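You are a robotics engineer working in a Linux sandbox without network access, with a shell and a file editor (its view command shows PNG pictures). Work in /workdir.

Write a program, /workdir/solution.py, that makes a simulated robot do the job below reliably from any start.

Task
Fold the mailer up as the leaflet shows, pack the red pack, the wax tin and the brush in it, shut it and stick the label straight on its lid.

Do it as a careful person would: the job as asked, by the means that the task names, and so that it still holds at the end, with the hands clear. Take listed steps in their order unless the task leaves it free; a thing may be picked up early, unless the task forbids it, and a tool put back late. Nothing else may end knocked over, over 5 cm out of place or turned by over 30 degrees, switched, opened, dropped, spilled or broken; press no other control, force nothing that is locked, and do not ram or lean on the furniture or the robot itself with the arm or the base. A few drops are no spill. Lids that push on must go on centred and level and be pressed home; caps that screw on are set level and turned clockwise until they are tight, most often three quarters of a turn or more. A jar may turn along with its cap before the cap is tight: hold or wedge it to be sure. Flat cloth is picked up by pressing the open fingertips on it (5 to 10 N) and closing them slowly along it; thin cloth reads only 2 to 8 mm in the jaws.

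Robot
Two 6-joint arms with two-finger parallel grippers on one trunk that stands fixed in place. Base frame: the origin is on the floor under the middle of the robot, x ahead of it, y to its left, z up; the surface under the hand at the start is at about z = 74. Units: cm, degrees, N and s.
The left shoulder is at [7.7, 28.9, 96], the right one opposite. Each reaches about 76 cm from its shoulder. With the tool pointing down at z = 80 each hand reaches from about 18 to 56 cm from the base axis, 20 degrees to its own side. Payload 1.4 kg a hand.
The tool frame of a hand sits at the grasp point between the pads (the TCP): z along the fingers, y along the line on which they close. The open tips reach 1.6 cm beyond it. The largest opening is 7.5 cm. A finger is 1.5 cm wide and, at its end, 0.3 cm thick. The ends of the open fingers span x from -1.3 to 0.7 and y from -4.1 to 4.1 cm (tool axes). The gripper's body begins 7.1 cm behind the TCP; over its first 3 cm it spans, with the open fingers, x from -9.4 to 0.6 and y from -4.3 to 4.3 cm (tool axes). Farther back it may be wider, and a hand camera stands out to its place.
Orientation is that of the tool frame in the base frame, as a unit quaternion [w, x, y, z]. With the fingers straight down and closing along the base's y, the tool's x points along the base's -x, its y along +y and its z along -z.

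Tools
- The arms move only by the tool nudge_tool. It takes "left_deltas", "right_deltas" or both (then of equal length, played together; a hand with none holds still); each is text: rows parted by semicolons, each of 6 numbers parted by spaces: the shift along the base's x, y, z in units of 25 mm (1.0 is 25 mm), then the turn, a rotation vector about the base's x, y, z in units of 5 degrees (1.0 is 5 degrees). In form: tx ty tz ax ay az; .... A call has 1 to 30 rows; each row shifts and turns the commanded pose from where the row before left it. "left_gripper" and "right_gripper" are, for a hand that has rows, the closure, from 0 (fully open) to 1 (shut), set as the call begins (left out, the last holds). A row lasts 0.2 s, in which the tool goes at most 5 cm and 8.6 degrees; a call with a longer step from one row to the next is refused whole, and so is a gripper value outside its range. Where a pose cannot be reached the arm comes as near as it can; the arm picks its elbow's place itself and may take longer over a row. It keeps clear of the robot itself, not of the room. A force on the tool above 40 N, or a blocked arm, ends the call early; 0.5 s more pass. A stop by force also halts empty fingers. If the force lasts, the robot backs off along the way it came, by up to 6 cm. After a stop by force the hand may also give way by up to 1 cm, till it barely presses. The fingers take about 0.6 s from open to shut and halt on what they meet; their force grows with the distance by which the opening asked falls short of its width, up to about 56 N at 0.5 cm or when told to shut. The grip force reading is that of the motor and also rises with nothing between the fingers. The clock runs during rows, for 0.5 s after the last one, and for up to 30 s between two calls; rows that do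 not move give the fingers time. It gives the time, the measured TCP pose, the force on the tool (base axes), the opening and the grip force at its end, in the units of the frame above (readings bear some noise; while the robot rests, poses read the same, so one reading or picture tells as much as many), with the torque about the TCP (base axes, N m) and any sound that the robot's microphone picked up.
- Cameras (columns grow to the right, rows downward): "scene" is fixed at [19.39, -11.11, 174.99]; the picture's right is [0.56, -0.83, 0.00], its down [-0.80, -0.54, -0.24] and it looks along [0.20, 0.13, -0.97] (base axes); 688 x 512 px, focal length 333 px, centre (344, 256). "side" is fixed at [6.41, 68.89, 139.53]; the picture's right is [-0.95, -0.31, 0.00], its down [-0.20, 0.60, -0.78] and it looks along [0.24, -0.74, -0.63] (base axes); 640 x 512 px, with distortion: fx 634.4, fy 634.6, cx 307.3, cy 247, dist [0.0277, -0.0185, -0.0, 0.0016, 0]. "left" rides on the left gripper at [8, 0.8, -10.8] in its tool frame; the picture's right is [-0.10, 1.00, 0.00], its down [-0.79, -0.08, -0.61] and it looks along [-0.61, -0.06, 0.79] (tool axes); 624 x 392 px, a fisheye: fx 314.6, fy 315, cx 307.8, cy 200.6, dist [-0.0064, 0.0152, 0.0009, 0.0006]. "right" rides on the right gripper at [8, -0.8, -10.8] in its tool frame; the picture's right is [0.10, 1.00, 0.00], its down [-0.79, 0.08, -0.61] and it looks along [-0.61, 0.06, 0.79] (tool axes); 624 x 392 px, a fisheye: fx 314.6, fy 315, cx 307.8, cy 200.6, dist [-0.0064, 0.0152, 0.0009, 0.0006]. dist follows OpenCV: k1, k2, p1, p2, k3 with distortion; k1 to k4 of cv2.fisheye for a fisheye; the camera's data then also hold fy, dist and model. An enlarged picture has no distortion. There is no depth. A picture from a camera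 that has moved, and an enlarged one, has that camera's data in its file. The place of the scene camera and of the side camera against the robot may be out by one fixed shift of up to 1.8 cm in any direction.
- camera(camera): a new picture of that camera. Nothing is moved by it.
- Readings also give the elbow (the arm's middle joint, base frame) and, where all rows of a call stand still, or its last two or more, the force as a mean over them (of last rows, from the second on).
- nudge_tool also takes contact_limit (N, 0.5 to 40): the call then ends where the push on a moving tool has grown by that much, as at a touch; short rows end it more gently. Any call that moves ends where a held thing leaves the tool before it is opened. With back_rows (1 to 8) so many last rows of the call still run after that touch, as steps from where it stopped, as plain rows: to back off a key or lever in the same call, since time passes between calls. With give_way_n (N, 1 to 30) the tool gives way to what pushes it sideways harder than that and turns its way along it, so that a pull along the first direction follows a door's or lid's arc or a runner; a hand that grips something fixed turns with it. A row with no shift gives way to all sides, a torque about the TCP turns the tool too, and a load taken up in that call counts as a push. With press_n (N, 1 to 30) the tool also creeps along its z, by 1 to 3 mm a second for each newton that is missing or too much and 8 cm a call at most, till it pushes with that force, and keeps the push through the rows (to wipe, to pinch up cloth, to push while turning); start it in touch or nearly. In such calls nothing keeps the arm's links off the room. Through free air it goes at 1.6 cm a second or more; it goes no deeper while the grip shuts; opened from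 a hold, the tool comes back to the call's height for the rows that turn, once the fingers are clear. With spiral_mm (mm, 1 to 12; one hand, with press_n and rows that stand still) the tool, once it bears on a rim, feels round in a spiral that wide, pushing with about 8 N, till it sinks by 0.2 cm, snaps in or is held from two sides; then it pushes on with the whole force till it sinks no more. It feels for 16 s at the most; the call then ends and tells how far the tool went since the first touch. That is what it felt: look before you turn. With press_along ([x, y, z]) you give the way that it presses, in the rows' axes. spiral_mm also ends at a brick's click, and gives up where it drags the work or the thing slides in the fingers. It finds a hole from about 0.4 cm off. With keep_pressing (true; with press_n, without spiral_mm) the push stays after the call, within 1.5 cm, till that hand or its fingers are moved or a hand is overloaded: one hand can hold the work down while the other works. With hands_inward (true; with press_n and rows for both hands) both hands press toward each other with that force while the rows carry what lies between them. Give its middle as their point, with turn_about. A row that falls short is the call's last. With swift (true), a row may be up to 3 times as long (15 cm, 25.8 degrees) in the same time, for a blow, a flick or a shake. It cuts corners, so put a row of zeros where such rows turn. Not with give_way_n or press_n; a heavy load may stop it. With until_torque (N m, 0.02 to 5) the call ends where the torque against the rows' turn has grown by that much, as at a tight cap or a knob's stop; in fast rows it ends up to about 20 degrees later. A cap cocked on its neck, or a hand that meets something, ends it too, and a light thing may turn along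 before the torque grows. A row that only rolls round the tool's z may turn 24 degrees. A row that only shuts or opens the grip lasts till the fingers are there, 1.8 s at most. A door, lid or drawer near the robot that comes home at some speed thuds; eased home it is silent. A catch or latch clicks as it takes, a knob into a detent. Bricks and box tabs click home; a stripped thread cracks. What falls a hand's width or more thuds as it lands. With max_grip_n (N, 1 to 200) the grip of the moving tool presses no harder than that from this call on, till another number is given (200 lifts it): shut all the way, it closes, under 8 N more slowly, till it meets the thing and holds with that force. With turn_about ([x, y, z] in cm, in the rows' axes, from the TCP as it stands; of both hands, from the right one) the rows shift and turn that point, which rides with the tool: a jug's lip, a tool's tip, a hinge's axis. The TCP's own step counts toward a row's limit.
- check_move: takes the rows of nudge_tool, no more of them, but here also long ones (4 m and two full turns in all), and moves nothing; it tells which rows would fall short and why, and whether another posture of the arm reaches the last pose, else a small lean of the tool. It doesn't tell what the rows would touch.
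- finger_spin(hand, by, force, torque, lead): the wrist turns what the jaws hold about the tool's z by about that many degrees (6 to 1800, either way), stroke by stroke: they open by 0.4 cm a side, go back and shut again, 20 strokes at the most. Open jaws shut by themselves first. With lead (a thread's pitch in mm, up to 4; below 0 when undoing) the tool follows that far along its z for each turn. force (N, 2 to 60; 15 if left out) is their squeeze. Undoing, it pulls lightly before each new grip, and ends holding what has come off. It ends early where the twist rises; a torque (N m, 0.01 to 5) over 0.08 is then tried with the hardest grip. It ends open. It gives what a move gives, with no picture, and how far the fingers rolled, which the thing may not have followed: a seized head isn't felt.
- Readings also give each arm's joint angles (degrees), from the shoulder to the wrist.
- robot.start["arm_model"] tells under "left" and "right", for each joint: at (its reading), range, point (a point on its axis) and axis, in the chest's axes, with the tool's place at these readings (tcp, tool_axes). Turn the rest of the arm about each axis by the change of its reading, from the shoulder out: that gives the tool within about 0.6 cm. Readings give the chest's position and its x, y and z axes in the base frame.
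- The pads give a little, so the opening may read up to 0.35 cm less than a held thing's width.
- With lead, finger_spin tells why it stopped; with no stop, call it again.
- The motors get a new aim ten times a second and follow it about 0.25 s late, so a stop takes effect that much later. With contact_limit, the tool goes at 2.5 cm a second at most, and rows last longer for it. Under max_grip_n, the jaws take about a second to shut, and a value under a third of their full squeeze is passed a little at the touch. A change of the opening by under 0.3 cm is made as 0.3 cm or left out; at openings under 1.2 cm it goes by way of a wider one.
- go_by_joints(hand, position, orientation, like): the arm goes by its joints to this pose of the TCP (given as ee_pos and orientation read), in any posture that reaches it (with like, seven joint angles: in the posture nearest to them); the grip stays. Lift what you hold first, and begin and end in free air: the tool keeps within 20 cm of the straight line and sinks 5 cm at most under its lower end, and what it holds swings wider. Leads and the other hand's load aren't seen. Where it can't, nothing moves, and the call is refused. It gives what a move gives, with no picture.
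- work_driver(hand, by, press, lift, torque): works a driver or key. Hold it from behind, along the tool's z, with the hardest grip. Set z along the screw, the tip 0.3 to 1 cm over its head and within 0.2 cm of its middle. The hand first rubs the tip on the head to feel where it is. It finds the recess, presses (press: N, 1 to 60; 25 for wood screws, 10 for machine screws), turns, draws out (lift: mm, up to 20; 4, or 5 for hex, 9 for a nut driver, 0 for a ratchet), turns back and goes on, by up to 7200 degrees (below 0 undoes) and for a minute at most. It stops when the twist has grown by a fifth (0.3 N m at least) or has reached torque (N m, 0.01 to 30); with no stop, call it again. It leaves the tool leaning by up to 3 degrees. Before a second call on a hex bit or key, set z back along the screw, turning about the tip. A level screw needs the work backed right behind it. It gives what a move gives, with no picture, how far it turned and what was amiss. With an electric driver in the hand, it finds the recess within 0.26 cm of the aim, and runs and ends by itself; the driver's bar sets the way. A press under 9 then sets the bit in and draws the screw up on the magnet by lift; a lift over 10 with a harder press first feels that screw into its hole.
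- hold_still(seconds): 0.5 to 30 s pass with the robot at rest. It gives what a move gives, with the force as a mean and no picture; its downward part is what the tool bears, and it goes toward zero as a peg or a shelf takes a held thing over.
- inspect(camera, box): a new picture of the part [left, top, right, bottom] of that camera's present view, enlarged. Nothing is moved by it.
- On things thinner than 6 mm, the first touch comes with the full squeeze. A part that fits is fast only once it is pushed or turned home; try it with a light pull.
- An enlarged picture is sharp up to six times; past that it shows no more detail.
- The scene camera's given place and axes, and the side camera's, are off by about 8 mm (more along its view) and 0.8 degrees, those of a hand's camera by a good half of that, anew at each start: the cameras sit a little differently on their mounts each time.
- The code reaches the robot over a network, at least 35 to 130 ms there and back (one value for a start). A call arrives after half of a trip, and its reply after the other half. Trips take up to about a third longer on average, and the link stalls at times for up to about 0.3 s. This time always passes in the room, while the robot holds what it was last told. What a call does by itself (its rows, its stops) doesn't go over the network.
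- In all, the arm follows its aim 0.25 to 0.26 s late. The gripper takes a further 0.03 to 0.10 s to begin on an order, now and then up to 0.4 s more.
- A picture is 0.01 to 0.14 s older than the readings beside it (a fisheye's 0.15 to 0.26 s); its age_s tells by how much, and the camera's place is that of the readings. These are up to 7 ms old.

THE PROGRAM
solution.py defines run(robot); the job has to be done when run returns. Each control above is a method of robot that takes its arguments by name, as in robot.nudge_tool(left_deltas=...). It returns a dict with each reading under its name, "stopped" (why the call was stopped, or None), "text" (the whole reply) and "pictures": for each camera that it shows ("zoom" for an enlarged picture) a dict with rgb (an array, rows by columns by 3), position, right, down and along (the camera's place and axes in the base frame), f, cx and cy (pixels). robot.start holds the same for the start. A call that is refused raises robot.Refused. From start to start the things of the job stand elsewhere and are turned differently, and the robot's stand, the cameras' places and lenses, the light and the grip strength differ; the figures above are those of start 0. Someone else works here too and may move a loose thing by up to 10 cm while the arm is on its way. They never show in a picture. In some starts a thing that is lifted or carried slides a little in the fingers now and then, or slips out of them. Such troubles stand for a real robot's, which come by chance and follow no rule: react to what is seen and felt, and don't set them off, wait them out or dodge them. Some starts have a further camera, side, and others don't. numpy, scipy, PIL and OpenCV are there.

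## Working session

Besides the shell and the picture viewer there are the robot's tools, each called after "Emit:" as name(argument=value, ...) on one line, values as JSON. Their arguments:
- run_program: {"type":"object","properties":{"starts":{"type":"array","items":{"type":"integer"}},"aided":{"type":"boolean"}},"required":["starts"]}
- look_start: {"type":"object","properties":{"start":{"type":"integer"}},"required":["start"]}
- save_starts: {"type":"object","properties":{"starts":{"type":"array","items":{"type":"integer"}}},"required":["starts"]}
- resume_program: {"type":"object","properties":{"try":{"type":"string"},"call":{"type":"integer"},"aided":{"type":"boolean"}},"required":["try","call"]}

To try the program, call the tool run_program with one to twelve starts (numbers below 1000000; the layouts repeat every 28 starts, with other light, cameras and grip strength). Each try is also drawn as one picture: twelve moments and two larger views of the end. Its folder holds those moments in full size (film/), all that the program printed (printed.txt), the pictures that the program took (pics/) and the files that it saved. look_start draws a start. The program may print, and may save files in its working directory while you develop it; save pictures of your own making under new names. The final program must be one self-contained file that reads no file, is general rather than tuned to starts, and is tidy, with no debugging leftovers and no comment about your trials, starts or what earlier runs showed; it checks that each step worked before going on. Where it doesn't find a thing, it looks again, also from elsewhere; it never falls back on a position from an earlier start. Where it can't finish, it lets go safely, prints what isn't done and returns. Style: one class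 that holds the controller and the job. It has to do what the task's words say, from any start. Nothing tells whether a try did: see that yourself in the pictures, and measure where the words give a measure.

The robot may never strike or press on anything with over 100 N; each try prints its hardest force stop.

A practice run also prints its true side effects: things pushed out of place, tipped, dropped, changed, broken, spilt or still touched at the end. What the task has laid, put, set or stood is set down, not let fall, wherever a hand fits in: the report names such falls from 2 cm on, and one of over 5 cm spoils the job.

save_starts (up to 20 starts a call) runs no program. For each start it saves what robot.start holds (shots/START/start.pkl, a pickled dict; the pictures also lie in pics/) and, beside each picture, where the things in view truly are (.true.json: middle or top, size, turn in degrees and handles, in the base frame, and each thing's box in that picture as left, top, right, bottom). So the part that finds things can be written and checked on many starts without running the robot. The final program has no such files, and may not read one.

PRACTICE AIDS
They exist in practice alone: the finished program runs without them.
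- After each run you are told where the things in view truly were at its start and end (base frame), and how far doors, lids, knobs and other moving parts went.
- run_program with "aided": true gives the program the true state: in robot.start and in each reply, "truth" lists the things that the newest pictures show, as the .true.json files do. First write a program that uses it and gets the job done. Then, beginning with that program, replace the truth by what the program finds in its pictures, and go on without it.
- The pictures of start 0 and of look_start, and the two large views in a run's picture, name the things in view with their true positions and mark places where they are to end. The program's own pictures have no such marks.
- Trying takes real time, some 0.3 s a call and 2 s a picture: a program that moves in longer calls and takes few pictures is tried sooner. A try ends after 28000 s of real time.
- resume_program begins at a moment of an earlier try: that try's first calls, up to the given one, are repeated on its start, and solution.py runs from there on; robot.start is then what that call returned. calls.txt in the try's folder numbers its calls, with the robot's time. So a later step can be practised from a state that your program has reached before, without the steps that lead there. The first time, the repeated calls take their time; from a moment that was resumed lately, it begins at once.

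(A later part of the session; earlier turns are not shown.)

Emit:
run_program(starts=[200,201,202,203,204,205,206,207,208,209,210,211])

```text
start 200: the program ran to its end; ended at 1426 s after 788 calls; force stops 0; side effects: none; picture: runs/141_start200/film.png
truly, at the start (base frame, cm): mailer middle [38.9, 7.8, 74.1], turned -74.0 degrees; red pack middle [50.3, -21.3, 74.8], turned -92.0 degrees; mailer inside top [39.3, 7.9, 74.3], turned -74.0 degrees; wax tin middle [29.3, -23.0, 74.8], turned 146.0 degrees; brush middle [60.6, -28.9, 74.9], turned 119.0 degrees; label middle [44.7, 39.6, 81.5], turned -124.0 degrees; mailer front wall middle [30.4, 5.4, 74.1], turned to 0.0 degrees (shut 90.0, open 0.0); mailer left front ear middle [27.3, 16.9, 74.1], turned to -0.0 degrees (shut 90.0, open 0.0); mailer left outer wall middle [35.3, 20.3, 74.1], turned to -0.0 degrees (shut 90.0, open 0.0); mailer right front ear middle [33.8, -6.1, 74.1], turned to -0.0 degrees (shut 90.0, open 0.0); mailer left wall top middle [34.4, 23.6, 74.1], turned to 0.0 degrees (shut 90.0, open 0.0); mailer left inner wall middle [33.5, 26.9, 74.1], turned to 0.0 degrees (shut 90.0, open 0.0); mailer right outer wall middle [42.4, -4.7, 74.1], turned to -0.0 degrees (shut 90.0, open 0.0); mailer back wall middle [47.4, 10.2, 74.1], turned to -0.0 degrees (shut 90.0, open 0.0); mailer left back ear middle [43.9, 21.7, 74.1], turned to 0.0 degrees (shut 90.0, open 0.0); mailer right wall top middle [43.4, -8.1, 74.1], turned to 0.0 degrees (shut 90.0, open 0.0)
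truly, at the end (base frame, cm): mailer middle [43.9, -5.6, 74.1], turned -110.0 degrees; red pack middle [45.6, -0.6, 75.1], turned -114.0 degrees; mailer inside top [44.3, -5.7, 74.3], turned -110.0 degrees; wax tin middle [44.6, -5.6, 75.1], turned 52.0 degrees; brush middle [42.3, -10.4, 75.2], turned 68.0 degrees; label middle [44.2, -6.2, 80.4], turned -111.0 degrees; label feeder middle [48.1, 37.3, 77.7], turned -124.0 degrees; mailer right wall top middle [40.6, -14.5, 80.5], turned to 87.2 degrees (shut 90.0, open 0.0); mailer right outer wall middle [40.5, -14.8, 77.3], turned to 89.6 degrees (shut 90.0, open 0.0); mailer right back ear middle [43.5, -15.6, 77.1], turned to 89.7 degrees (shut 90.0, open 0.0); mailer right inner wall middle [40.7, -14.2, 77.4], turned to 92.1 degrees (shut 90.0, open 0.0); mailer right front ear middle [37.6, -13.4, 77.2], turned to 89.9 degrees (shut 90.0, open 0.0); mailer right lid wing middle [41.1, -13.3, 78.0], turned to 103.2 degrees (shut 90.0, open 0.0); mailer lid middle [43.9, -5.6, 80.2], turned to 91.2 degrees (shut 90.0, open 0.0); mailer back wall middle [49.1, -7.5, 77.3], turned to 91.2 degrees (shut 90.0, open 0.0); mailer tuck flap middle [38.8, -3.7, 77.2], turned to 88.4 degrees (shut 90.0, open 0.0)
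truly, parts that move: mailer front wall turns from 90 (shut) to 0 (open) degrees: 0 at the start, 0 to 149.4 on the way, 89.2 at the end; mailer left front ear turns from 90 (shut) to 0 (open) degrees: -0 at the start, -30.7 to 172 on the way, 90 at the end; mailer left outer wall turns from 90 (shut) to 0 (open) degrees: -0 at the start, -0 to 90.4 on the way, 89.6 at the end; mailer right front ear turns from 90 (shut) to 0 (open) degrees: -0 at the start, -30.7 to 172 on the way, 89.9 at the end; mailer left wall top turns from 90 (shut) to 0 (open) degrees: 0 at the start, 0 to 99.3 on the way, 87.9 at the end; mailer left inner wall turns from 90 (shut) to 0 (open) degrees: 0 at the start, 0 to 107.3 on the way, 91.4 at the end; mailer right outer wall turns from 90 (shut) to 0 (open) degrees: -0 at the start, -0 to 90.5 on the way, 89.6 at the end; mailer back wall turns from 90 (shut) to 0 (open) degrees: -0 at the start, -0 to 91.2 on the way, 91.2 at the end

start 201: the program ran to its end; ended at 1303 s after 766 calls; force stops 0; side effects: none; picture: runs/141_start201/film.png
truly, at the start (base frame, cm): mailer middle [29.3, 11.1, 74.1], turned -94.0 degrees; red pack middle [28.3, -23.1, 74.8], turned 91.0 degrees; mailer inside top [29.7, 11.1, 74.3], turned -94.0 degrees; wax tin middle [39.1, -20.2, 74.8], turned -173.0 degrees; brush middle [51.8, -11.4, 74.9], turned 115.0 degrees; label middle [34.2, 45.1, 81.5], turned -87.0 degrees; mailer left outer wall middle [30.1, 24.1, 74.1], turned to -0.0 degrees (shut 90.0, open 0.0); mailer front wall middle [20.5, 11.7, 74.1], turned to 0.0 degrees (shut 90.0, open 0.0); mailer back wall middle [38.1, 10.6, 74.1], turned to -0.0 degrees (shut 90.0, open 0.0); mailer left front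 ear middle [21.4, 23.6, 74.1], turned to -0.0 degrees (shut 90.0, open 0.0); mailer left back ear middle [38.7, 22.5, 74.1], turned to 0.0 degrees (shut 90.0, open 0.0); mailer left wall top middle [30.4, 27.6, 74.1], turned to 0.0 degrees (shut 90.0, open 0.0); mailer left inner wall middle [30.6, 31.0, 74.1], turned to 0.0 degrees (shut 90.0, open 0.0); mailer right outer wall middle [28.5, -1.9, 74.1], turned to -0.0 degrees (shut 90.0, open 0.0); mailer lid middle [46.7, 10.0, 74.1], turned to -0.0 degrees (shut 90.0, open 0.0); mailer left lid wing middle [47.5, 21.0, 74.1], turned to 0.0 degrees (shut 90.0, open 0.0)
truly, at the end (base frame, cm): mailer middle [43.7, -5.5, 74.1], turned -108.0 degrees; red pack middle [45.5, -0.4, 75.1], turned 74.0 degrees; mailer inside top [44.1, -5.7, 74.3], turned -108.0 degrees; wax tin middle [43.9, -5.2, 75.1], turned 129.0 degrees; brush middle [41.8, -10.1, 75.2], turned 70.0 degrees; label middle [44.2, -5.5, 80.4], turned -106.0 degrees; label feeder middle [38.2, 45.4, 77.7], turned -87.0 degrees; mailer right wall top middle [40.7, -14.6, 80.5], turned to 82.5 degrees (shut 90.0, open 0.0); mailer right outer wall middle [40.6, -14.9, 77.3], turned to 89.6 degrees (shut 90.0, open 0.0); mailer right front ear middle [37.7, -13.6, 77.2], turned to 89.5 degrees (shut 90.0, open 0.0); mailer right inner wall middle [40.8, -14.2, 77.4], turned to 96.8 degrees (shut 90.0, open 0.0); mailer right back ear middle [43.6, -15.5, 77.1], turned to 89.5 degrees (shut 90.0, open 0.0); mailer right lid wing middle [41.2, -13.3, 78.0], turned to 103.2 degrees (shut 90.0, open 0.0); mailer lid middle [43.7, -5.5, 80.2], turned to 91.2 degrees (shut 90.0, open 0.0); mailer left front ear middle [43.6, 4.5, 77.2], turned to 89.6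 degrees (shut 90.0, open 0.0); mailer back wall middle [49.0, -7.3, 77.3], turned to 91.2 degrees (shut 90.0, open 0.0)
truly, parts that move: mailer left outer wall turns from 90 (shut) to 0 (open) degrees: -0 at the start, -0 to 90.4 on the way, 89.6 at the end; mailer front wall turns from 90 (shut) to 0 (open) degrees: 0 at the start, 0 to 145.3 on the way, 89.2 at the end; mailer back wall turns from 90 (shut) to 0 (open) degrees: -0 at the start, -0 to 91.2 on the way, 91.2 at the end; mailer left front ear turns from 90 (shut) to 0 (open) degrees: -0 at the start, -24.2 to 172 on the way, 89.6 at the end; mailer left back ear turns from 90 (shut) to 0 (open) degrees: 0 at the start, 0 to 170.8 on the way, 89.5 at the end; mailer left wall top turns from 90 (shut) to 0 (open) degrees: 0 at the start, 0 to 99.5 on the way, 89.2 at the end; mailer left inner wall turns from 90 (shut) to 0 (open) degrees: 0 at the start, 0 to 107.8 on the way, 90.1 at the end; mailer right outer wall turns from 90 (shut) to 0 (open) degrees: -0 at the start, -0 to 90.5 on the way, 89.6 at the end

start 202: the program ran to its end; ended at 1276 s after 736 calls; force stops 0; side effects: none; picture: runs/141_start202/film.png
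truly, at the start (base frame, cm): mailer middle [43.1, 3.5, 74.1], turned -115.0 degrees; red pack middle [37.4, -36.6, 74.8], turned -68.0 degrees; mailer inside top [43.4, 3.3, 74.3], turned -115.0 degrees; wax tin middle [61.2, -28.1, 74.8], turned -71.0 degrees; brush middle [52.3, -29.5, 74.9], turned -58.0 degrees; label middle [54.4, 32.4, 81.5], turned -73.0 degrees; mailer right inner wall middle [34.7, -14.6, 74.1], turned to 0.0 degrees (shut 90.0, open 0.0); mailer right wall top middle [36.2, -11.5, 74.1], turned to 0.0 degrees (shut 90.0, open 0.0); mailer right outer wall middle [37.6, -8.3, 74.1], turned to -0.0 degrees (shut 90.0, open 0.0); mailer right back ear middle [45.9, -11.0, 74.1], turned to 0.0 degrees (shut 90.0, open 0.0); mailer right lid wing middle [54.3, -13.9, 74.1], turned to 0.0 degrees (shut 90.0, open 0.0); mailer right front ear middle [30.2, -3.8, 74.1], turned to -0.0 degrees (shut 90.0, open 0.0); mailer back wall middle [51.1, -0.2, 74.1], turned to -0.0 degrees (shut 90.0, open 0.0); mailer lid middle [58.9, -3.8, 74.1], turned to -0.0 degrees (shut 90.0, open 0.0); mailer front wall middle [35.1, 7.2, 74.1], turned to 0.0 degrees (shut 90.0, open 0.0); mailer left front ear middle [40.2, 18.0, 74.1], turned to -0.0 degrees (shut 90.0, open 0.0)
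truly, at the end (base frame, cm): mailer middle [41.6, -6.6, 74.1], turned -89.0 degrees; red pack middle [41.9, -1.2, 75.1], turned -86.0 degrees; mailer inside top [42.0, -6.6, 74.3], turned -89.0 degrees; wax tin middle [42.4, -6.1, 75.1], turned -59.0 degrees; brush middle [41.8, -11.4, 75.2], turned -92.0 degrees; label middle [41.5, -6.8, 80.4], turned -88.0 degrees; mailer right wall top middle [41.7, -16.1, 80.5], turned to 83.6 degrees (shut 90.0, open 0.0); mailer right front ear middle [38.5, -16.1, 77.2], turned to 89.5 degrees (shut 90.0, open 0.0); mailer right outer wall middle [41.7, -16.4, 77.3], turned to 89.6 degrees (shut 90.0, open 0.0); mailer right inner wall middle [41.7, -15.7, 77.4], turned to 95.7 degrees (shut 90.0, open 0.0); mailer right lid wing middle [41.8, -14.8, 78.0], turned to 103.3 degrees (shut 90.0, open 0.0); label feeder middle [58.3, 33.6, 77.7], turned -73.0 degrees; mailer right back ear middle [44.8, -16.1, 77.1], turned to 89.5 degrees (shut 90.0, open 0.0); mailer lid middle [41.7, -6.6, 80.2], turned to 91.2 degrees (shut 90.0, open 0.0); mailer front wall middle [35.9, -6.6, 77.3], turned to 89.2 degrees (shut 90.0, open 0.0); mailer tuck flap middle [36.2, -6.6, 77.2], turned to 88.4 degrees (shut 90.0, open 0.0)
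truly, parts that move: mailer right inner wall turns from 90 (shut) to 0 (open) degrees: 0 at the start, 0 to 99.4 on the way, 95.7 at the end; mailer right wall top turns from 90 (shut) to 0 (open) degrees: 0 at the start, 0 to 99.6 on the way, 83.6 at the end; mailer right outer wall turns from 90 (shut) to 0 (open) degrees: -0 at the start, -0 to 90.5 on the way, 89.6 at the end; mailer right back ear turns from 90 (shut) to 0 (open) degrees: 0 at the start, 0 to 172 on the way, 89.5 at the end; mailer right lid wing turns from 90 (shut) to 0 (open) degrees: 0 at the start, 0 to 172 on the way, 103.3 at the end; mailer right front ear turns from 90 (shut) to 0 (open) degrees: -0 at the start, -36.2 to 172 on the way, 89.5 at the end; mailer back wall turns from 90 (shut) to 0 (open) degrees: -0 at the start, -0 to 91.2 on the way, 91.2 at the end; mailer lid turns from 90 (shut) to 0 (open) degrees: -0 at the start, -0.5 to 91.5 on the way, 91.2 at the end

start 203: the program ran to its end; ended at 1314 s after 737 calls; force stops 0; side effects: none; picture: runs/141_start203/film.png
truly, at the start (base frame, cm): mailer middle [27.3, 12.0, 74.1], turned -69.0 degrees; red pack middle [26.2, -17.8, 74.8], turned -140.0 degrees; mailer inside top [27.7, 12.1, 74.3], turned -69.0 degrees; wax tin middle [46.0, -5.3, 74.8], turned 56.0 degrees; brush middle [37.7, -17.4, 74.9], turned -37.0 degrees; label middle [43.2, 36.7, 81.5], turned -67.0 degrees; mailer right inner wall middle [34.4, -6.6, 74.1], turned to 0.0 degrees (shut 90.0, open 0.0); mailer right wall top middle [33.2, -3.4, 74.1], turned to 0.0 degrees (shut 90.0, open 0.0); mailer left lid wing middle [39.7, 28.5, 74.1], turned to 0.0 degrees (shut 90.0, open 0.0); mailer left back ear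 middle [31.1, 26.3, 74.1], turned to 0.0 degrees (shut 90.0, open 0.0); mailer right outer wall middle [31.9, -0.2, 74.1], turned to -0.0 degrees (shut 90.0, open 0.0); mailer lid middle [43.6, 18.2, 74.1], turned to -0.0 degrees (shut 90.0, open 0.0); mailer back wall middle [35.5, 15.1, 74.1], turned to -0.0 degrees (shut 90.0, open 0.0); mailer right front ear middle [23.5, -2.3, 74.1], turned to -0.0 degrees (shut 90.0, open 0.0); label feeder middle [46.9, 38.3, 77.7], turned -67.0 degrees; mailer left outer wall middle [22.6, 24.1, 74.1], turned to -0.0 degrees (shut 90.0, open 0.0)
truly, at the end (base frame, cm): mailer middle [41.5, -5.3, 74.1], turned -88.0 degrees; red pack middle [41.8, -0.2, 75.1], turned -87.0 degrees; wax tin middle [42.2, -5.0, 75.1], turned 11.0 degrees; label middle [42.0, -5.5, 80.4], turned -87.0 degrees; label feeder middle [46.9, 38.3, 77.7], turned -67.0 degrees; mailer right wall top middle [41.8, -14.8, 80.5], turned to 81.9 degrees (shut 90.0, open 0.0); mailer right front ear middle [38.6, -15.0, 77.2], turned to 89.5 degrees (shut 90.0, open 0.0); mailer right outer wall middle [41.8, -15.2, 77.3], turned to 89.6 degrees (shut 90.0, open 0.0); mailer right inner wall middle [41.8, -14.5, 77.4], turned to 97.4 degrees (shut 90.0, open 0.0); mailer right lid wing middle [41.9, -13.5, 78.0], turned to 103.3 degrees (shut 90.0, open 0.0); mailer right back ear middle [44.9, -14.7, 77.1], turned to 89.5 degrees (shut 90.0, open 0.0); mailer lid middle [41.5, -5.3, 80.2], turned to 91.2 degrees (shut 90.0, open 0.0); mailer front wall middle [35.8, -5.5, 77.3], turned to 89.2 degrees (shut 90.0, open 0.0); mailer tuck flap middle [36.1, -5.5, 77.2], turned to 88.4 degrees (shut 90.0, open 0.0); mailer left wall top middle [41.1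, 4.2, 80.5], turned to 84.6 degrees (shut 90.0, open 0.0); mailer back wall middle [47.1, -5.1, 77.3], turned to 91.2 degrees (shut 90.0, open 0.0)
truly, parts that move: mailer right inner wall turns from 90 (shut) to 0 (open) degrees: 0 at the start, 0 to 99.7 on the way, 97.4 at the end; mailer right wall top turns from 90 (shut) to 0 (open) degrees: 0 at the start, 0 to 99.4 on the way, 81.9 at the end; mailer left lid wing turns from 90 (shut) to 0 (open) degrees: 0 at the start, 0 to 172 on the way, 97.9 at the end; mailer left back ear turns from 90 (shut) to 0 (open) degrees: 0 at the start, -0.1 to 169.8 on the way, 89.5 at the end; mailer right outer wall turns from 90 (shut) to 0 (open) degrees: -0 at the start, -0 to 90.5 on the way, 89.6 at the end; mailer lid turns from 90 (shut) to 0 (open) degrees: -0 at the start, -1.5 to 91.3 on the way, 91.2 at the end; mailer back wall turns from 90 (shut) to 0 (open) degrees: -0 at the start, -0 to 91.2 on the way, 91.2 at the end; mailer right front ear turns from 90 (shut) to 0 (open) degrees: -0 at the start, -31 to 172 on the way, 89.5 at the end

start 204: the program ran to its end; ended at 1614 s after 921 calls; force stops 0; side effects: none; picture: runs/141_start204/film.png
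truly, at the start (base frame, cm): mailer middle [31.3, -2.1, 74.1], turned -85.0 degrees; red pack middle [41.9, -36.7, 74.8], turned -30.0 degrees; mailer inside top [31.7, -2.1, 74.3], turned -85.0 degrees; wax tin middle [25.7, -36.4, 74.8], turned -136.0 degrees; brush middle [49.5, -27.4, 74.9], turned 27.0 degrees; label middle [33.0, 30.7, 81.5], turned -91.0 degrees; mailer left outer wall middle [30.3, 10.8, 74.1], turned to -0.0 degrees (shut 90.0, open 0.0); mailer left front ear middle [21.7, 9.1, 74.1], turned to -0.0 degrees (shut 90.0, open 0.0); mailer front wall middle [22.6, -2.8, 74.1], turned to 0.0 degrees (shut 90.0, open 0.0); mailer left wall top middle [30.0, 14.3, 74.1], turned to 0.0 degrees (shut 90.0, open 0.0); mailer right inner wall middle [32.9, -22.0, 74.1], turned to 0.0 degrees (shut 90.0, open 0.0); mailer left back ear middle [39.0, 10.5, 74.1], turned to 0.0 degrees (shut 90.0, open 0.0); mailer left inner wall middle [29.7, 17.7, 74.1], turned to 0.0 degrees (shut 90.0, open 0.0); mailer back wall middle [40.1, -1.4, 74.1], turned to -0.0 degrees (shut 90.0, open 0.0); mailer right wall top middle [32.6, -18.6, 74.1], turned to 0.0 degrees (shut 90.0, open 0.0); mailer right outer wall middle [32.3, -15.1, 74.1], turned to -0.0 degrees (shut 90.0, open 0.0)
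truly, at the end (base frame, cm): mailer middle [42.0, -6.3, 74.1], turned -90.0 degrees; red pack middle [42.5, -1.0, 75.1], turned -87.0 degrees; wax tin middle [42.5, -5.9, 75.1], turned 150.0 degrees; brush middle [41.7, -11.2, 75.2], turned 89.0 degrees; label middle [41.6, -6.3, 80.4], turned -90.0 degrees; label feeder middle [37.0, 30.6, 77.7], turned -91.0 degrees; mailer right wall top middle [42.0, -15.8, 80.5], turned to 87.0 degrees (shut 90.0, open 0.0); mailer right front ear middle [38.8, -15.8, 77.2], turned to 89.5 degrees (shut 90.0, open 0.0); mailer right outer wall middle [42.0, -16.1, 77.3], turned to 89.6 degrees (shut 90.0, open 0.0); mailer right inner wall middle [42.0, -15.4, 77.4], turned to 92.3 degrees (shut 90.0, open 0.0); mailer right lid wing middle [42.1, -14.4, 78.0], turned to 103.3 degrees (shut 90.0, open 0.0); mailer right back ear middle [45.1, -15.8, 77.1], turned to 89.5 degrees (shut 90.0, open 0.0); mailer lid middle [42.0, -6.3, 80.2], turned to 91.2 degrees (shut 90.0, open 0.0); mailer front wall middle [36.3, -6.3, 77.3], turned to 89.2 degrees (shut 90.0, open 0.0); mailer tuck flap middle [36.6, -6.3, 77.2], turned to 88.4 degrees (shut 90.0, open 0.0); mailer left wall top middle [41.9, 3.2, 80.5], turned to 80.3 degrees (shut 90.0, open 0.0)
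truly, parts that move: mailer left outer wall turns from 90 (shut) to 0 (open) degrees: -0 at the start, -0.1 to 90.4 on the way, 89.6 at the end; mailer left front ear turns from 90 (shut) to 0 (open) degrees: -0 at the start, -14.1 to 172 on the way, 89.5 at the end; mailer front wall turns from 90 (shut) to 0 (open) degrees: 0 at the start, 0 to 141.7 on the way, 89.2 at the end; mailer left wall top turns from 90 (shut) to 0 (open) degrees: 0 at the start, 0 to 98.9 on the way, 80.3 at the end; mailer right inner wall turns from 90 (shut) to 0 (open) degrees: 0 at the start, 0 to 102 on the way, 92.3 at the end; mailer left back ear turns from 90 (shut) to 0 (open) degrees: 0 at the start, 0 to 169.3 on the way, 89.5 at the end; mailer left inner wall turns from 90 (shut) to 0 (open) degrees: 0 at the start, 0 to 104.5 on the way, 98.9 at the end; mailer back wall turns from 90 (shut) to 0 (open) degrees: -0 at the start, -0 to 91.2 on the way, 91.2 at the end

start 205: the program ran to its end; ended at 1450 s after 836 calls; force stops 0; side effects: none; picture: runs/141_start205/film.png
truly, at the start (base frame, cm): mailer middle [28.1, 9.2, 74.1], turned -63.0 degrees; red pack middle [43.7, -18.5, 74.8], turned -158.0 degrees; mailer inside top [28.5, 9.4, 74.3], turned -63.0 degrees; wax tin middle [27.7, -25.0, 74.8], turned -5.0 degrees; brush middle [49.5, -28.5, 74.9], turned -167.0 degrees; label middle [25.2, 37.0, 81.5], turned -70.0 degrees; mailer back wall middle [36.0, 13.2, 74.1], turned to -0.0 degrees (shut 90.0, open 0.0); mailer right back ear middle [41.2, 2.4, 74.1], turned to 0.0 degrees (shut 90.0, open 0.0); mailer right inner wall middle [37.0, -8.6, 74.1], turned to 0.0 degrees (shut 90.0, open 0.0); mailer right outer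 wall middle [33.9, -2.4, 74.1], turned to -0.0 degrees (shut 90.0, open 0.0); mailer front wall middle [20.3, 5.3, 74.1], turned to 0.0 degrees (shut 90.0, open 0.0); mailer lid middle [43.7, 17.0, 74.1], turned to -0.0 degrees (shut 90.0, open 0.0); mailer left back ear middle [30.5, 23.8, 74.1], turned to 0.0 degrees (shut 90.0, open 0.0); mailer right wall top middle [35.5, -5.5, 74.1], turned to 0.0 degrees (shut 90.0, open 0.0); mailer left outer wall middle [22.3, 20.9, 74.1], turned to -0.0 degrees (shut 90.0, open 0.0); mailer right lid wing middle [48.7, 7.2, 74.1], turned to 0.0 degrees (shut 90.0, open 0.0)
truly, at the end (base frame, cm): mailer middle [41.5, -6.1, 74.1], turned -91.0 degrees; red pack middle [41.8, -0.6, 75.1], turned -91.0 degrees; mailer inside top [41.9, -6.1, 74.3], turned -91.0 degrees; wax tin middle [41.9, -5.7, 75.1], turned -58.0 degrees; brush middle [41.4, -10.8, 75.2], turned 89.0 degrees; label middle [41.1, -6.0, 80.4], turned -91.0 degrees; label feeder middle [29.0, 38.4, 77.7], turned -70.0 degrees; mailer right wall top middle [41.3, -15.6, 80.5], turned to 83.3 degrees (shut 90.0, open 0.0); mailer right front ear middle [38.2, -15.5, 77.2], turned to 89.5 degrees (shut 90.0, open 0.0); mailer right outer wall middle [41.3, -15.9, 77.3], turned to 89.6 degrees (shut 90.0, open 0.0); mailer right inner wall middle [41.4, -15.2, 77.4], turned to 96.0 degrees (shut 90.0, open 0.0); mailer right lid wing middle [41.5, -14.3, 78.0], turned to 103.3 degrees (shut 90.0, open 0.0); mailer right back ear middle [44.4, -15.7, 77.1], turned to 89.5 degrees (shut 90.0, open 0.0); mailer lid middle [41.6, -6.1, 80.2], turned to 91.2 degrees (shut 90.0, open 0.0); mailer front wall middle [35.8, -6.0, 77.3], turned to 89.2 degrees (shut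 90.0, open 0.0); mailer tuck flap middle [36.1, -6.0, 77.2], turned to 88.4 degrees (shut 90.0, open 0.0)
truly, parts that move: mailer back wall turns from 90 (shut) to 0 (open) degrees: -0 at the start, -0 to 91.6 on the way, 91.2 at the end; mailer right back ear turns from 90 (shut) to 0 (open) degrees: 0 at the start, 0 to 167.7 on the way, 89.5 at the end; mailer right inner wall turns from 90 (shut) to 0 (open) degrees: 0 at the start, 0 to 98.7 on the way, 96 at the end; mailer right outer wall turns from 90 (shut) to 0 (open) degrees: -0 at the start, -0 to 90.5 on the way, 89.6 at the end; mailer front wall turns from 90 (shut) to 0 (open) degrees: 0 at the start, 0 to 143.5 on the way, 89.2 at the end; mailer lid turns from 90 (shut) to 0 (open) degrees: -0 at the start, -1.5 to 91.4 on the way, 91.2 at the end; mailer left back ear turns from 90 (shut) to 0 (open) degrees: 0 at the start, 0 to 171.3 on the way, 89.5 at the end; mailer right wall top turns from 90 (shut) to 0 (open) degrees: 0 at the start, 0 to 99.1 on the way, 83.3 at the end

start 206: the program ran to its end; ended at 1386 s after 792 calls; force stops 0; side effects: none; picture: runs/141_start206/film.png
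truly, at the start (base frame, cm): mailer middle [37.6, 3.1, 74.1], turned -97.0 degrees; red pack middle [46.6, -30.0, 74.8], turned 35.0 degrees; mailer inside top [38.0, 3.0, 74.3], turned -97.0 degrees; wax tin middle [57.7, -20.4, 74.8], turned 163.0 degrees; brush middle [27.5, -32.6, 74.9], turned 102.0 degrees; label middle [33.6, 40.3, 81.5], turned -107.0 degrees; mailer left front ear middle [30.4, 16.0, 74.1], turned to -0.0 degrees (shut 90.0, open 0.0); mailer front wall middle [28.9, 4.1, 74.1], turned to 0.0 degrees (shut 90.0, open 0.0); mailer left outer wall middle [39.1, 16.0, 74.1], turned to -0.0 degrees (shut 90.0, open 0.0); mailer left wall top middle [39.6, 19.4, 74.1], turned to 0.0 degrees (shut 90.0, open 0.0); mailer right inner wall middle [35.2, -16.7, 74.1], turned to 0.0 degrees (shut 90.0, open 0.0); mailer right wall top middle [35.6, -13.3, 74.1], turned to 0.0 degrees (shut 90.0, open 0.0); mailer left inner wall middle [40.0, 22.8, 74.1], turned to 0.0 degrees (shut 90.0, open 0.0); mailer left back ear middle [47.6, 13.9, 74.1], turned to 0.0 degrees (shut 90.0, open 0.0); mailer back wall middle [46.3, 2.0, 74.1], turned to -0.0 degrees (shut 90.0, open 0.0); mailer right outer wall middle [36.0, -9.8, 74.1], turned to -0.0 degrees (shut 90.0, open 0.0)
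truly, at the end (base frame, cm): mailer middle [43.3, -6.1, 74.1], turned -103.0 degrees; red pack middle [44.8, -1.2, 75.1], turned 78.0 degrees; wax tin middle [44.1, -6.0, 75.1], turned 122.0 degrees; brush middle [42.5, -11.1, 75.2], turned 76.0 degrees; label middle [44.0, -6.1, 80.4], turned -103.0 degrees; label feeder middle [37.5, 39.1, 77.7], turned -107.0 degrees; mailer right wall top middle [41.1, -15.4, 80.5], turned to 89.4 degrees (shut 90.0, open 0.0); mailer right outer wall middle [41.0, -15.7, 77.3], turned to 89.6 degrees (shut 90.0, open 0.0); mailer right inner wall middle [41.2, -15.0, 77.4], turned to 89.9 degrees (shut 90.0, open 0.0); mailer right back ear middle [44.1, -16.1, 77.1], turned to 89.5 degrees (shut 90.0, open 0.0); mailer right lid wing middle [41.5, -14.1, 78.0], turned to 103.2 degrees (shut 90.0, open 0.0); mailer lid middle [43.3, -6.1, 80.2], turned to 91.2 degrees (shut 90.0, open 0.0); mailer front wall middle [37.7, -4.8, 77.3], turned to 89.2 degrees (shut 90.0, open 0.0); mailer tuck flap middle [38.0, -4.9, 77.2], turned to 88.3 degrees (shut 90.0, open 0.0); mailer back wall middle [48.7, -7.4, 77.3], turned to 91.2 degrees (shut 90.0, open 0.0); mailer left front ear middle [42.4, 3.9, 77.2], turned to 89.5 degrees (shut 90.0, open 0.0)
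truly, parts that move: mailer left front ear turns from 90 (shut) to 0 (open) degrees: -0 at the start, -36.4 to 172 on the way, 89.5 at the end; mailer front wall turns from 90 (shut) to 0 (open) degrees: 0 at the start, 0 to 149 on the way, 89.2 at the end; mailer left outer wall turns from 90 (shut) to 0 (open) degrees: -0 at the start, -0 to 90.5 on the way, 89.6 at the end; mailer left wall top turns from 90 (shut) to 0 (open) degrees: 0 at the start, 0 to 99.1 on the way, 91.7 at the end; mailer right inner wall turns from 90 (shut) to 0 (open) degrees: 0 at the start, 0 to 109.3 on the way, 89.9 at the end; mailer right wall top turns from 90 (shut) to 0 (open) degrees: 0 at the start, 0 to 99.5 on the way, 89.4 at the end; mailer left inner wall turns from 90 (shut) to 0 (open) degrees: 0 at the start, 0 to 109.7 on the way, 87.7 at the end; mailer left back ear turns from 90 (shut) to 0 (open) degrees: 0 at the start, 0 to 172 on the way, 89.5 at the end

start 207: the program ran to its end; ended at 1443 s after 830 calls; force stops 0; side effects: none; picture: runs/141_start207/film.png
truly, at the start (base frame, cm): mailer middle [40.7, 4.3, 74.1], turned -89.0 degrees; red pack middle [36.5, -25.7, 74.8], turned -16.0 degrees; mailer inside top [41.1, 4.3, 74.3], turned -89.0 degrees; wax tin middle [55.3, -17.1, 74.8], turned 142.0 degrees; brush middle [45.2, -26.0, 74.9], turned 73.0 degrees; label middle [39.4, 39.2, 81.5], turned -87.0 degrees; mailer front wall middle [31.9, 4.2, 74.1], turned to 0.0 degrees (shut 90.0, open 0.0); mailer right inner wall middle [40.9, -15.6, 74.1], turned to 0.0 degrees (shut 90.0, open 0.0); mailer left front ear middle [31.9, 16.2, 74.1], turned to -0.0 degrees (shut 90.0, open 0.0); mailer right wall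 top middle [40.8, -12.2, 74.1], turned to 0.0 degrees (shut 90.0, open 0.0); mailer right outer wall middle [40.8, -8.7, 74.1], turned to -0.0 degrees (shut 90.0, open 0.0); mailer left outer wall middle [40.5, 17.3, 74.1], turned to -0.0 degrees (shut 90.0, open 0.0); mailer right front ear middle [32.1, -7.8, 74.1], turned to -0.0 degrees (shut 90.0, open 0.0); mailer left wall top middle [40.5, 20.8, 74.1], turned to 0.0 degrees (shut 90.0, open 0.0); mailer right back ear middle [49.5, -7.6, 74.1], turned to 0.0 degrees (shut 90.0, open 0.0); mailer left inner wall middle [40.5, 24.2, 74.1], turned to 0.0 degrees (shut 90.0, open 0.0)
truly, at the end (base frame, cm): mailer middle [41.1, -4.8, 74.1], turned -91.0 degrees; red pack middle [41.1, 0.7, 75.1], turned -87.0 degrees; mailer inside top [41.5, -4.8, 74.3], turned -91.0 degrees; wax tin middle [41.3, -4.2, 75.1], turned 119.0 degrees; brush middle [41.0, -9.6, 75.2], turned 88.0 degrees; label middle [41.3, -5.0, 80.4], turned -90.0 degrees; label feeder middle [43.4, 39.3, 77.7], turned -87.0 degrees; mailer right wall top middle [41.0, -14.3, 80.5], turned to 81.0 degrees (shut 90.0, open 0.0); mailer right front ear middle [37.8, -14.2, 77.2], turned to 89.5 degrees (shut 90.0, open 0.0); mailer right outer wall middle [41.0, -14.6, 77.3], turned to 89.6 degrees (shut 90.0, open 0.0); mailer right inner wall middle [41.0, -13.9, 77.5], turned to 98.3 degrees (shut 90.0, open 0.0); mailer right lid wing middle [41.1, -12.9, 78.0], turned to 103.3 degrees (shut 90.0, open 0.0); mailer right back ear middle [44.1, -14.3, 77.1], turned to 89.5 degrees (shut 90.0, open 0.0); mailer lid middle [41.1, -4.8, 80.2], turned to 91.2 degrees (shut 90.0, open 0.0); mailer left wall top middle [41.3, 4.8, 80.5], turned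 to 80.0 degrees (shut 90.0, open 0.0); mailer front wall middle [35.4, -4.7, 77.3], turned to 89.2 degrees (shut 90.0, open 0.0)
truly, parts that move: mailer front wall turns from 90 (shut) to 0 (open) degrees: 0 at the start, 0 to 143.4 on the way, 89.2 at the end; mailer right inner wall turns from 90 (shut) to 0 (open) degrees: 0 at the start, 0 to 108.4 on the way, 98.3 at the end; mailer left front ear turns from 90 (shut) to 0 (open) degrees: -0 at the start, -19 to 172 on the way, 89.5 at the end; mailer right wall top turns from 90 (shut) to 0 (open) degrees: 0 at the start, 0 to 91.6 on the way, 81 at the end; mailer right outer wall turns from 90 (shut) to 0 (open) degrees: -0 at the start, -0 to 90.4 on the way, 89.6 at the end; mailer left outer wall turns from 90 (shut) to 0 (open) degrees: -0 at the start, -0 to 90.5 on the way, 89.6 at the end; mailer right front ear turns from 90 (shut) to 0 (open) degrees: -0 at the start, -19 to 172 on the way, 89.5 at the end; mailer left wall top turns from 90 (shut) to 0 (open) degrees: 0 at the start, 0 to 99.4 on the way, 80 at the end

start 208: the program ran to its end; ended at 1268 s after 723 calls; force stops 0; side effects: none; picture: runs/141_start208/film.png
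truly, at the start (base frame, cm): mailer middle [35.5, -0.6, 74.1], turned -96.0 degrees; red pack middle [53.3, -36.0, 74.8], turned 87.0 degrees; mailer inside top [35.8, -0.6, 74.3], turned -96.0 degrees; wax tin middle [35.0, -30.6, 74.8], turned 83.0 degrees; brush middle [65.3, -17.8, 74.9], turned 82.0 degrees; label middle [54.4, 34.5, 81.5], turned -73.0 degrees; mailer left front ear middle [28.2, 12.3, 74.1], turned to -0.0 degrees (shut 90.0, open 0.0); mailer left outer wall middle [36.9, 12.4, 74.1], turned to -0.0 degrees (shut 90.0, open 0.0); mailer left wall top middle [37.3, 15.8, 74.1], turned to 0.0 degrees (shut 90.0, open 0.0); mailer front wall middle [26.7, 0.4, 74.1], turned to -0.0 degrees (shut 90.0, open 0.0); mailer right inner wall middle [33.2, -20.4, 74.1], turned to 0.0 degrees (shut 90.0, open 0.0); mailer left inner wall middle [37.7, 19.2, 74.1], turned to 0.0 degrees (shut 90.0, open 0.0); mailer right wall top middle [33.6, -17.0, 74.1], turned to 0.0 degrees (shut 90.0, open 0.0); mailer left back ear middle [45.4, 10.4, 74.1], turned to 0.0 degrees (shut 90.0, open 0.0); mailer right outer wall middle [34.0, -13.5, 74.1], turned to -0.0 degrees (shut 90.0, open 0.0); mailer back wall middle [44.2, -1.5, 74.1], turned to -0.0 degrees (shut 90.0, open 0.0)
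truly, at the end (base frame, cm): mailer middle [41.3, -4.8, 74.1], turned -85.0 degrees; red pack middle [40.8, 0.6, 75.1], turned 96.0 degrees; mailer inside top [41.7, -4.8, 74.3], turned -85.0 degrees; wax tin middle [41.4, -4.3, 75.1], turned 170.0 degrees; brush middle [42.2, -9.5, 75.2], turned 95.0 degrees; label middle [41.5, -4.6, 80.5], turned -84.0 degrees; mailer right wall top middle [42.1, -14.3, 80.5], turned to 86.2 degrees (shut 90.0, open 0.0); label feeder middle [58.2, 35.7, 77.7], turned -73.0 degrees; mailer right front ear middle [39.0, -14.5, 77.2], turned to 89.5 degrees (shut 90.0, open 0.0); mailer right outer wall middle [42.2, -14.6, 77.3], turned to 89.6 degrees (shut 90.0, open 0.0); mailer right inner wall middle [42.1, -13.9, 77.4], turned to 93.1 degrees (shut 90.0, open 0.0); mailer right lid wing middle [42.1, -12.9, 78.0], turned to 103.3 degrees (shut 90.0, open 0.0); mailer right back ear middle [45.2, -14.0, 77.1], turned to 89.5 degrees (shut 90.0, open 0.0); mailer left wall top middle [40.5, 4.7, 80.5], turned to 80.6 degrees (shut 90.0, open 0.0); mailer lid middle [41.3, -4.8, 80.2], turned to 91.2 degrees (shut 90.0, open 0.0); mailer front wall middle [35.6, -5.3, 77.3], turned to 89.2 degrees (shut 90.0, open 0.0)
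truly, parts that move: mailer left front ear turns from 90 (shut) to 0 (open) degrees: -0 at the start, -28.4 to 172 on the way, 89.5 at the end; mailer left outer wall turns from 90 (shut) to 0 (open) degrees: -0 at the start, -0 to 90.5 on the way, 89.6 at the end; mailer left wall top turns from 90 (shut) to 0 (open) degrees: 0 at the start, 0 to 99.5 on the way, 80.6 at the end; mailer front wall turns from 90 (shut) to 0 (open) degrees: -0 at the start, -0 to 148.8 on the way, 89.2 at the end; mailer right inner wall turns from 90 (shut) to 0 (open) degrees: 0 at the start, 0 to 105.5 on the way, 93.1 at the end; mailer left inner wall turns from 90 (shut) to 0 (open) degrees: 0 at the start, 0 to 100 on the way, 98.7 at the end; mailer right wall top turns from 90 (shut) to 0 (open) degrees: 0 at the start, 0 to 99.5 on the way, 86.2 at the end; mailer left back ear turns from 90 (shut) to 0 (open) degrees: 0 at the start, 0 to 169.6 on the way, 89.5 at the end

start 209: the program ran to its end; ended at 1236 s after 707 calls; force stops 0; side effects: none; picture: runs/141_start209/film.png
truly, at the start (base frame, cm): mailer middle [38.2, 1.7, 74.1], turned -63.0 degrees; red pack middle [37.6, -28.2, 74.8], turned 65.0 degrees; mailer inside top [38.6, 1.8, 74.3], turned -63.0 degrees; wax tin middle [50.3, -29.4, 74.8], turned -32.0 degrees; brush middle [62.6, -26.1, 74.9], turned 84.0 degrees; label middle [56.5, 32.0, 81.5], turned -54.0 degrees; mailer left outer wall middle [32.3, 13.2, 74.1], turned to -0.0 degrees (shut 90.0, open 0.0); mailer left wall top middle [30.7, 16.3, 74.1], turned to 0.0 degrees (shut 90.0, open 0.0); mailer left front ear middle [25.1, 8.4, 74.1], turned to -0.0 degrees (shut 90.0, open 0.0); mailer left inner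 wall middle [29.2, 19.4, 74.1], turned to 0.0 degrees (shut 90.0, open 0.0); mailer left back ear middle [40.5, 16.3, 74.1], turned to 0.0 degrees (shut 90.0, open 0.0); mailer front wall middle [30.4, -2.3, 74.1], turned to 0.0 degrees (shut 90.0, open 0.0); mailer right front ear middle [36.0, -13.0, 74.1], turned to -0.0 degrees (shut 90.0, open 0.0); mailer back wall middle [46.1, 5.7, 74.1], turned to -0.0 degrees (shut 90.0, open 0.0); mailer left lid wing middle [48.8, 19.4, 74.1], turned to 0.0 degrees (shut 90.0, open 0.0); mailer right outer wall middle [44.2, -9.9, 74.1], turned to -0.0 degrees (shut 90.0, open 0.0)
truly, at the end (base frame, cm): mailer middle [39.7, -7.6, 74.1], turned -85.0 degrees; red pack middle [39.3, -2.3, 75.1], turned 96.0 degrees; mailer inside top [40.1, -7.6, 74.3], turned -85.0 degrees; wax tin middle [40.0, -7.1, 75.1], turned -21.0 degrees; brush middle [39.8, -12.4, 75.2], turned 95.0 degrees; label middle [39.9, -7.4, 80.5], turned -83.0 degrees; mailer right wall top middle [40.5, -17.1, 80.5], turned to 82.9 degrees (shut 90.0, open 0.0); mailer right front ear middle [37.3, -17.3, 77.2], turned to 89.5 degrees (shut 90.0, open 0.0); mailer right outer wall middle [40.5, -17.4, 77.3], turned to 89.6 degrees (shut 90.0, open 0.0); mailer right inner wall middle [40.4, -16.7, 77.4], turned to 96.4 degrees (shut 90.0, open 0.0); mailer right lid wing middle [40.4, -15.7, 78.0], turned to 103.2 degrees (shut 90.0, open 0.0); mailer right back ear middle [43.5, -16.8, 77.1], turned to 89.5 degrees (shut 90.0, open 0.0); label feeder middle [59.7, 34.4, 77.7], turned -54.0 degrees; mailer front wall middle [34.0, -8.1, 77.3], turned to 89.2 degrees (shut 90.0, open 0.0); mailer lid middle [39.7, -7.6, 80.2], turned to 91.3 degrees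 (shut 90.0, open 0.0); mailer tuck flap middle [34.3, -8.0, 77.2], turned to 88.3 degrees (shut 90.0, open 0.0)
truly, parts that move: mailer left outer wall turns from 90 (shut) to 0 (open) degrees: -0 at the start, -0 to 90.5 on the way, 89.6 at the end; mailer left wall top turns from 90 (shut) to 0 (open) degrees: 0 at the start, 0 to 99.6 on the way, 83.7 at the end; mailer left front ear turns from 90 (shut) to 0 (open) degrees: -0 at the start, -27.9 to 172 on the way, 89.5 at the end; mailer left inner wall turns from 90 (shut) to 0 (open) degrees: 0 at the start, 0 to 97 on the way, 95.6 at the end; mailer left back ear turns from 90 (shut) to 0 (open) degrees: 0 at the start, 0 to 169.8 on the way, 89.5 at the end; mailer front wall turns from 90 (shut) to 0 (open) degrees: 0 at the start, 0 to 147 on the way, 89.2 at the end; mailer right front ear turns from 90 (shut) to 0 (open) degrees: -0 at the start, -27.9 to 172 on the way, 89.5 at the end; mailer back wall turns from 90 (shut) to 0 (open) degrees: -0 at the start, -0 to 91.2 on the way, 91.2 at the end

start 210: the program ran to its end; ended at 1671 s after 954 calls; force stops 0; side effects: none; picture: runs/141_start210/film.png
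truly, at the start (base frame, cm): mailer middle [27.2, 16.4, 74.1], turned -111.0 degrees; red pack middle [52.1, -19.0, 74.8], turned 16.0 degrees; mailer inside top [27.6, 16.3, 74.3], turned -111.0 degrees; wax tin middle [34.4, -13.0, 74.8], turned -175.0 degrees; brush middle [42.8, -9.8, 74.9], turned -169.0 degrees; label middle [32.1, 49.1, 81.5], turned -57.0 degrees; mailer left outer wall middle [31.8, 28.6, 74.1], turned to -0.0 degrees (shut 90.0, open 0.0); mailer left back ear middle [39.5, 24.6, 74.1], turned to 0.0 degrees (shut 90.0, open 0.0); mailer left wall top middle [33.0, 31.9, 74.1], turned to 0.0 degrees (shut 90.0, open 0.0); mailer back wall middle [35.5, 13.3, 74.1], turned to -0.0 degrees (shut 90.0, open 0.0); mailer left front ear middle [23.3, 30.7, 74.1], turned to -0.0 degrees (shut 90.0, open 0.0); mailer left inner wall middle [34.2, 35.1, 74.1], turned to 0.0 degrees (shut 90.0, open 0.0); mailer front wall middle [19.0, 19.5, 74.1], turned to 0.0 degrees (shut 90.0, open 0.0); mailer left lid wing middle [47.4, 20.6, 74.1], turned to 0.0 degrees (shut 90.0, open 0.0); mailer lid middle [43.5, 10.3, 74.1], turned to -0.0 degrees (shut 90.0, open 0.0); mailer right back ear middle [31.1, 2.2, 74.1], turned to 0.0 degrees (shut 90.0, open 0.0)
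truly, at the end (base frame, cm): mailer middle [41.5, -4.2, 74.1], turned -89.0 degrees; red pack middle [41.6, 1.0, 75.1], turned -85.0 degrees; mailer inside top [41.9, -4.2, 74.3], turned -89.0 degrees; wax tin middle [41.9, -3.9, 75.1], turned 121.0 degrees; brush middle [41.5, -9.1, 75.2], turned 91.0 degrees; label middle [41.9, -4.0, 80.4], turned -88.0 degrees; label feeder middle [35.5, 51.2, 77.7], turned -57.0 degrees; mailer right wall top middle [41.7, -13.8, 80.5], turned to 84.1 degrees (shut 90.0, open 0.0); mailer right outer wall middle [41.7, -14.1, 77.3], turned to 89.6 degrees (shut 90.0, open 0.0); mailer right inner wall middle [41.7, -13.4, 77.4], turned to 95.2 degrees (shut 90.0, open 0.0); mailer right lid wing middle [41.7, -12.4, 78.0], turned to 103.3 degrees (shut 90.0, open 0.0); mailer right back ear middle [44.8, -13.7, 77.1], turned to 89.5 degrees (shut 90.0, open 0.0); mailer left wall top middle [41.4, 5.3, 80.5], turned to 86.4 degrees (shut 90.0, open 0.0); mailer left front ear middle [38.2, 5.2, 77.2], turned to 89.5 degrees (shut 90.0, open 0.0); mailer left outer wall middle [41.4, 5.6, 77.3], turned to 89.6 degrees (shut 90.0, open 0.0); mailer lid middle [41.6, -4.2, 80.2], turned to 91.2 degrees (shut 90.0, open 0.0)
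truly, parts that move: mailer left outer wall turns from 90 (shut) to 0 (open) degrees: -0 at the start, -0.1 to 90.5 on the way, 89.6 at the end; mailer left back ear turns from 90 (shut) to 0 (open) degrees: 0 at the start, 0 to 170.5 on the way, 89.5 at the end; mailer left wall top turns from 90 (shut) to 0 (open) degrees: 0 at the start, 0 to 99.5 on the way, 86.4 at the end; mailer back wall turns from 90 (shut) to 0 (open) degrees: -0 at the start, -0.1 to 92.4 on the way, 91.2 at the end; mailer left front ear turns from 90 (shut) to 0 (open) degrees: -0 at the start, -27.9 to 172 on the way, 89.5 at the end; mailer left inner wall turns from 90 (shut) to 0 (open) degrees: 0 at the start, 0 to 94 on the way, 92.9 at the end; mailer front wall turns from 90 (shut) to 0 (open) degrees: 0 at the start, 0 to 147 on the way, 89.2 at the end; mailer left lid wing turns from 90 (shut) to 0 (open) degrees: 0 at the start, 0 to 172 on the way, 98 at the end

start 211: the program ran to its end; ended at 1415 s after 818 calls; force stops 0; side effects: none; picture: runs/141_start211/film.png
truly, at the start (base frame, cm): mailer middle [33.9, -0.5, 74.1], turned -86.0 degrees; red pack middle [43.0, -28.2, 74.8], turned 28.0 degrees; mailer inside top [34.3, -0.4, 74.3], turned -86.0 degrees; wax tin middle [50.8, -22.3, 74.8], turned -81.0 degrees; brush middle [60.4, -20.0, 74.9], turned 155.0 degrees; label middle [42.4, 31.6, 81.5], turned -95.0 degrees; mailer right inner wall middle [35.2, -20.3, 74.1], turned to 0.0 degrees (shut 90.0, open 0.0); mailer right wall top middle [35.0, -16.9, 74.1], turned to 0.0 degrees (shut 90.0, open 0.0); mailer right outer wall middle [34.7, -13.4, 74.1], turned to -0.0 degrees (shut 90.0, open 0.0); mailer right front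 ear middle [26.0, -13.0, 74.1], turned to -0.0 degrees (shut 90.0, open 0.0); mailer right back ear middle [43.3, -11.9, 74.1], turned to 0.0 degrees (shut 90.0, open 0.0); label feeder middle [46.4, 31.2, 77.7], turned -95.0 degrees; mailer right lid wing middle [52.0, -10.3, 74.1], turned to 0.0 degrees (shut 90.0, open 0.0); mailer front wall middle [25.1, -1.0, 74.1], turned to 0.0 degrees (shut 90.0, open 0.0); mailer back wall middle [42.7, 0.1, 74.1], turned to -0.0 degrees (shut 90.0, open 0.0); mailer left inner wall middle [32.6, 19.4, 74.1], turned to 0.0 degrees (shut 90.0, open 0.0)
truly, at the end (base frame, cm): mailer middle [40.6, -6.4, 74.1], turned -92.0 degrees; red pack middle [40.4, -1.1, 75.1], turned 92.0 degrees; mailer inside top [41.0, -6.4, 74.3], turned -92.0 degrees; wax tin middle [41.0, -5.9, 75.1], turned -98.0 degrees; brush middle [40.7, -11.3, 75.2], turned 87.0 degrees; label middle [40.4, -5.9, 80.4], turned -93.0 degrees; label feeder middle [46.4, 31.2, 77.7], turned -95.0 degrees; mailer right wall top middle [40.3, -15.9, 80.5], turned to 82.8 degrees (shut 90.0, open 0.0); mailer right front ear middle [37.2, -15.8, 77.2], turned to 89.5 degrees (shut 90.0, open 0.0); mailer right outer wall middle [40.3, -16.2, 77.3], turned to 89.6 degrees (shut 90.0, open 0.0); mailer right inner wall middle [40.3, -15.5, 77.4], turned to 96.5 degrees (shut 90.0, open 0.0); mailer right lid wing middle [40.5, -14.5, 78.0], turned to 103.3 degrees (shut 90.0, open 0.0); mailer right back ear middle [43.4, -16.0, 77.1], turned to 89.5 degrees (shut 90.0, open 0.0); mailer lid middle [40.6, -6.4, 80.2], turned to 91.2 degrees (shut 90.0, open 0.0); mailer front wall middle [34.9, -6.2, 77.3], turned to 89.2 degrees (shut 90.0, open 0.0); mailer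 tuck flap middle [35.2, -6.2, 77.2], turned to 88.4 degrees (shut 90.0, open 0.0)
truly, parts that move: mailer right inner wall turns from 90 (shut) to 0 (open) degrees: 0 at the start, 0 to 100 on the way, 96.5 at the end; mailer right wall top turns from 90 (shut) to 0 (open) degrees: 0 at the start, 0 to 99.5 on the way, 82.8 at the end; mailer right outer wall turns from 90 (shut) to 0 (open) degrees: -0 at the start, -0 to 90.5 on the way, 89.6 at the end; mailer right front ear turns from 90 (shut) to 0 (open) degrees: -0 at the start, -27.9 to 172 on the way, 89.5 at the end; mailer right back ear turns from 90 (shut) to 0 (open) degrees: 0 at the start, 0 to 169.7 on the way, 89.5 at the end; mailer right lid wing turns from 90 (shut) to 0 (open) degrees: 0 at the start, 0 to 172 on the way, 103.3 at the end; mailer front wall turns from 90 (shut) to 0 (open) degrees: 0 at the start, 0 to 147.1 on the way, 89.2 at the end; mailer back wall turns from 90 (shut) to 0 (open) degrees: -0 at the start, -0.1 to 91.2 on the way, 91.2 at the end
```

```bash
cd /workdir; cmp solution.py final_v1.py && echo same; for d in runs/141_start*; do echo -n "${d##*start}:$(wc -c < $d/printed.txt 2>/dev/null) "; done; echo; ls runs/141_start203 runs/141_start203/film; ls runs/141_start203/pics/*.png | xargs -n1 basename | tail -62 | tr '\n' ' '
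```

```text
same
200:0 201:0 202:0 203:0 204:0 205:0 206:0 207:0 208:0 209:0 210:0 211:0 
runs/141_start203:
calls.txt
film
film.png
pics
printed.txt
solution.py

runs/141_start203/film:
00_0s.png
01_47s.png
02_89s.png
03_153s.png
04_206s.png
05_323s.png
06_447s.png
07_653s.png
08_767s.png
09_953s.png
10_1114s.png
11_1314s.png
534_zoom.png 535_left.png 536_right.png 541_zoom.png 542_left.png 543_right.png 545_zoom.png 546_left.png 547_right.png 551_right.png 553_right.png 569_zoom.png 570_left.png 571_right.png 574_right.png 578_right.png 594_zoom.png 595_left.png 596_right.png 599_right.png 601_right.png 617_zoom.png 618_left.png 619_right.png 638_zoom.png 639_left.png 640_right.png 643_zoom.png 644_left.png 645_right.png 663_zoom.png 664_left.png 665_right.png 669_zoom.png 670_left.png 671_right.png 681_zoom.png 682_left.png 683_right.png 685_zoom.png 686_left.png 687_right.png 700_zoom.png 701_left.png 702_right.png 721_zoom.png 722_left.png 723_right.png 724_zoom.png 725_left.png 726_right.png 728_left.png 741_left.png 744_zoom.png 745_left.png 746_right.png 750_zoom.png 767_zoom.png 768_left.png 769_right.png 794_zoom.png 795_right.png 
```

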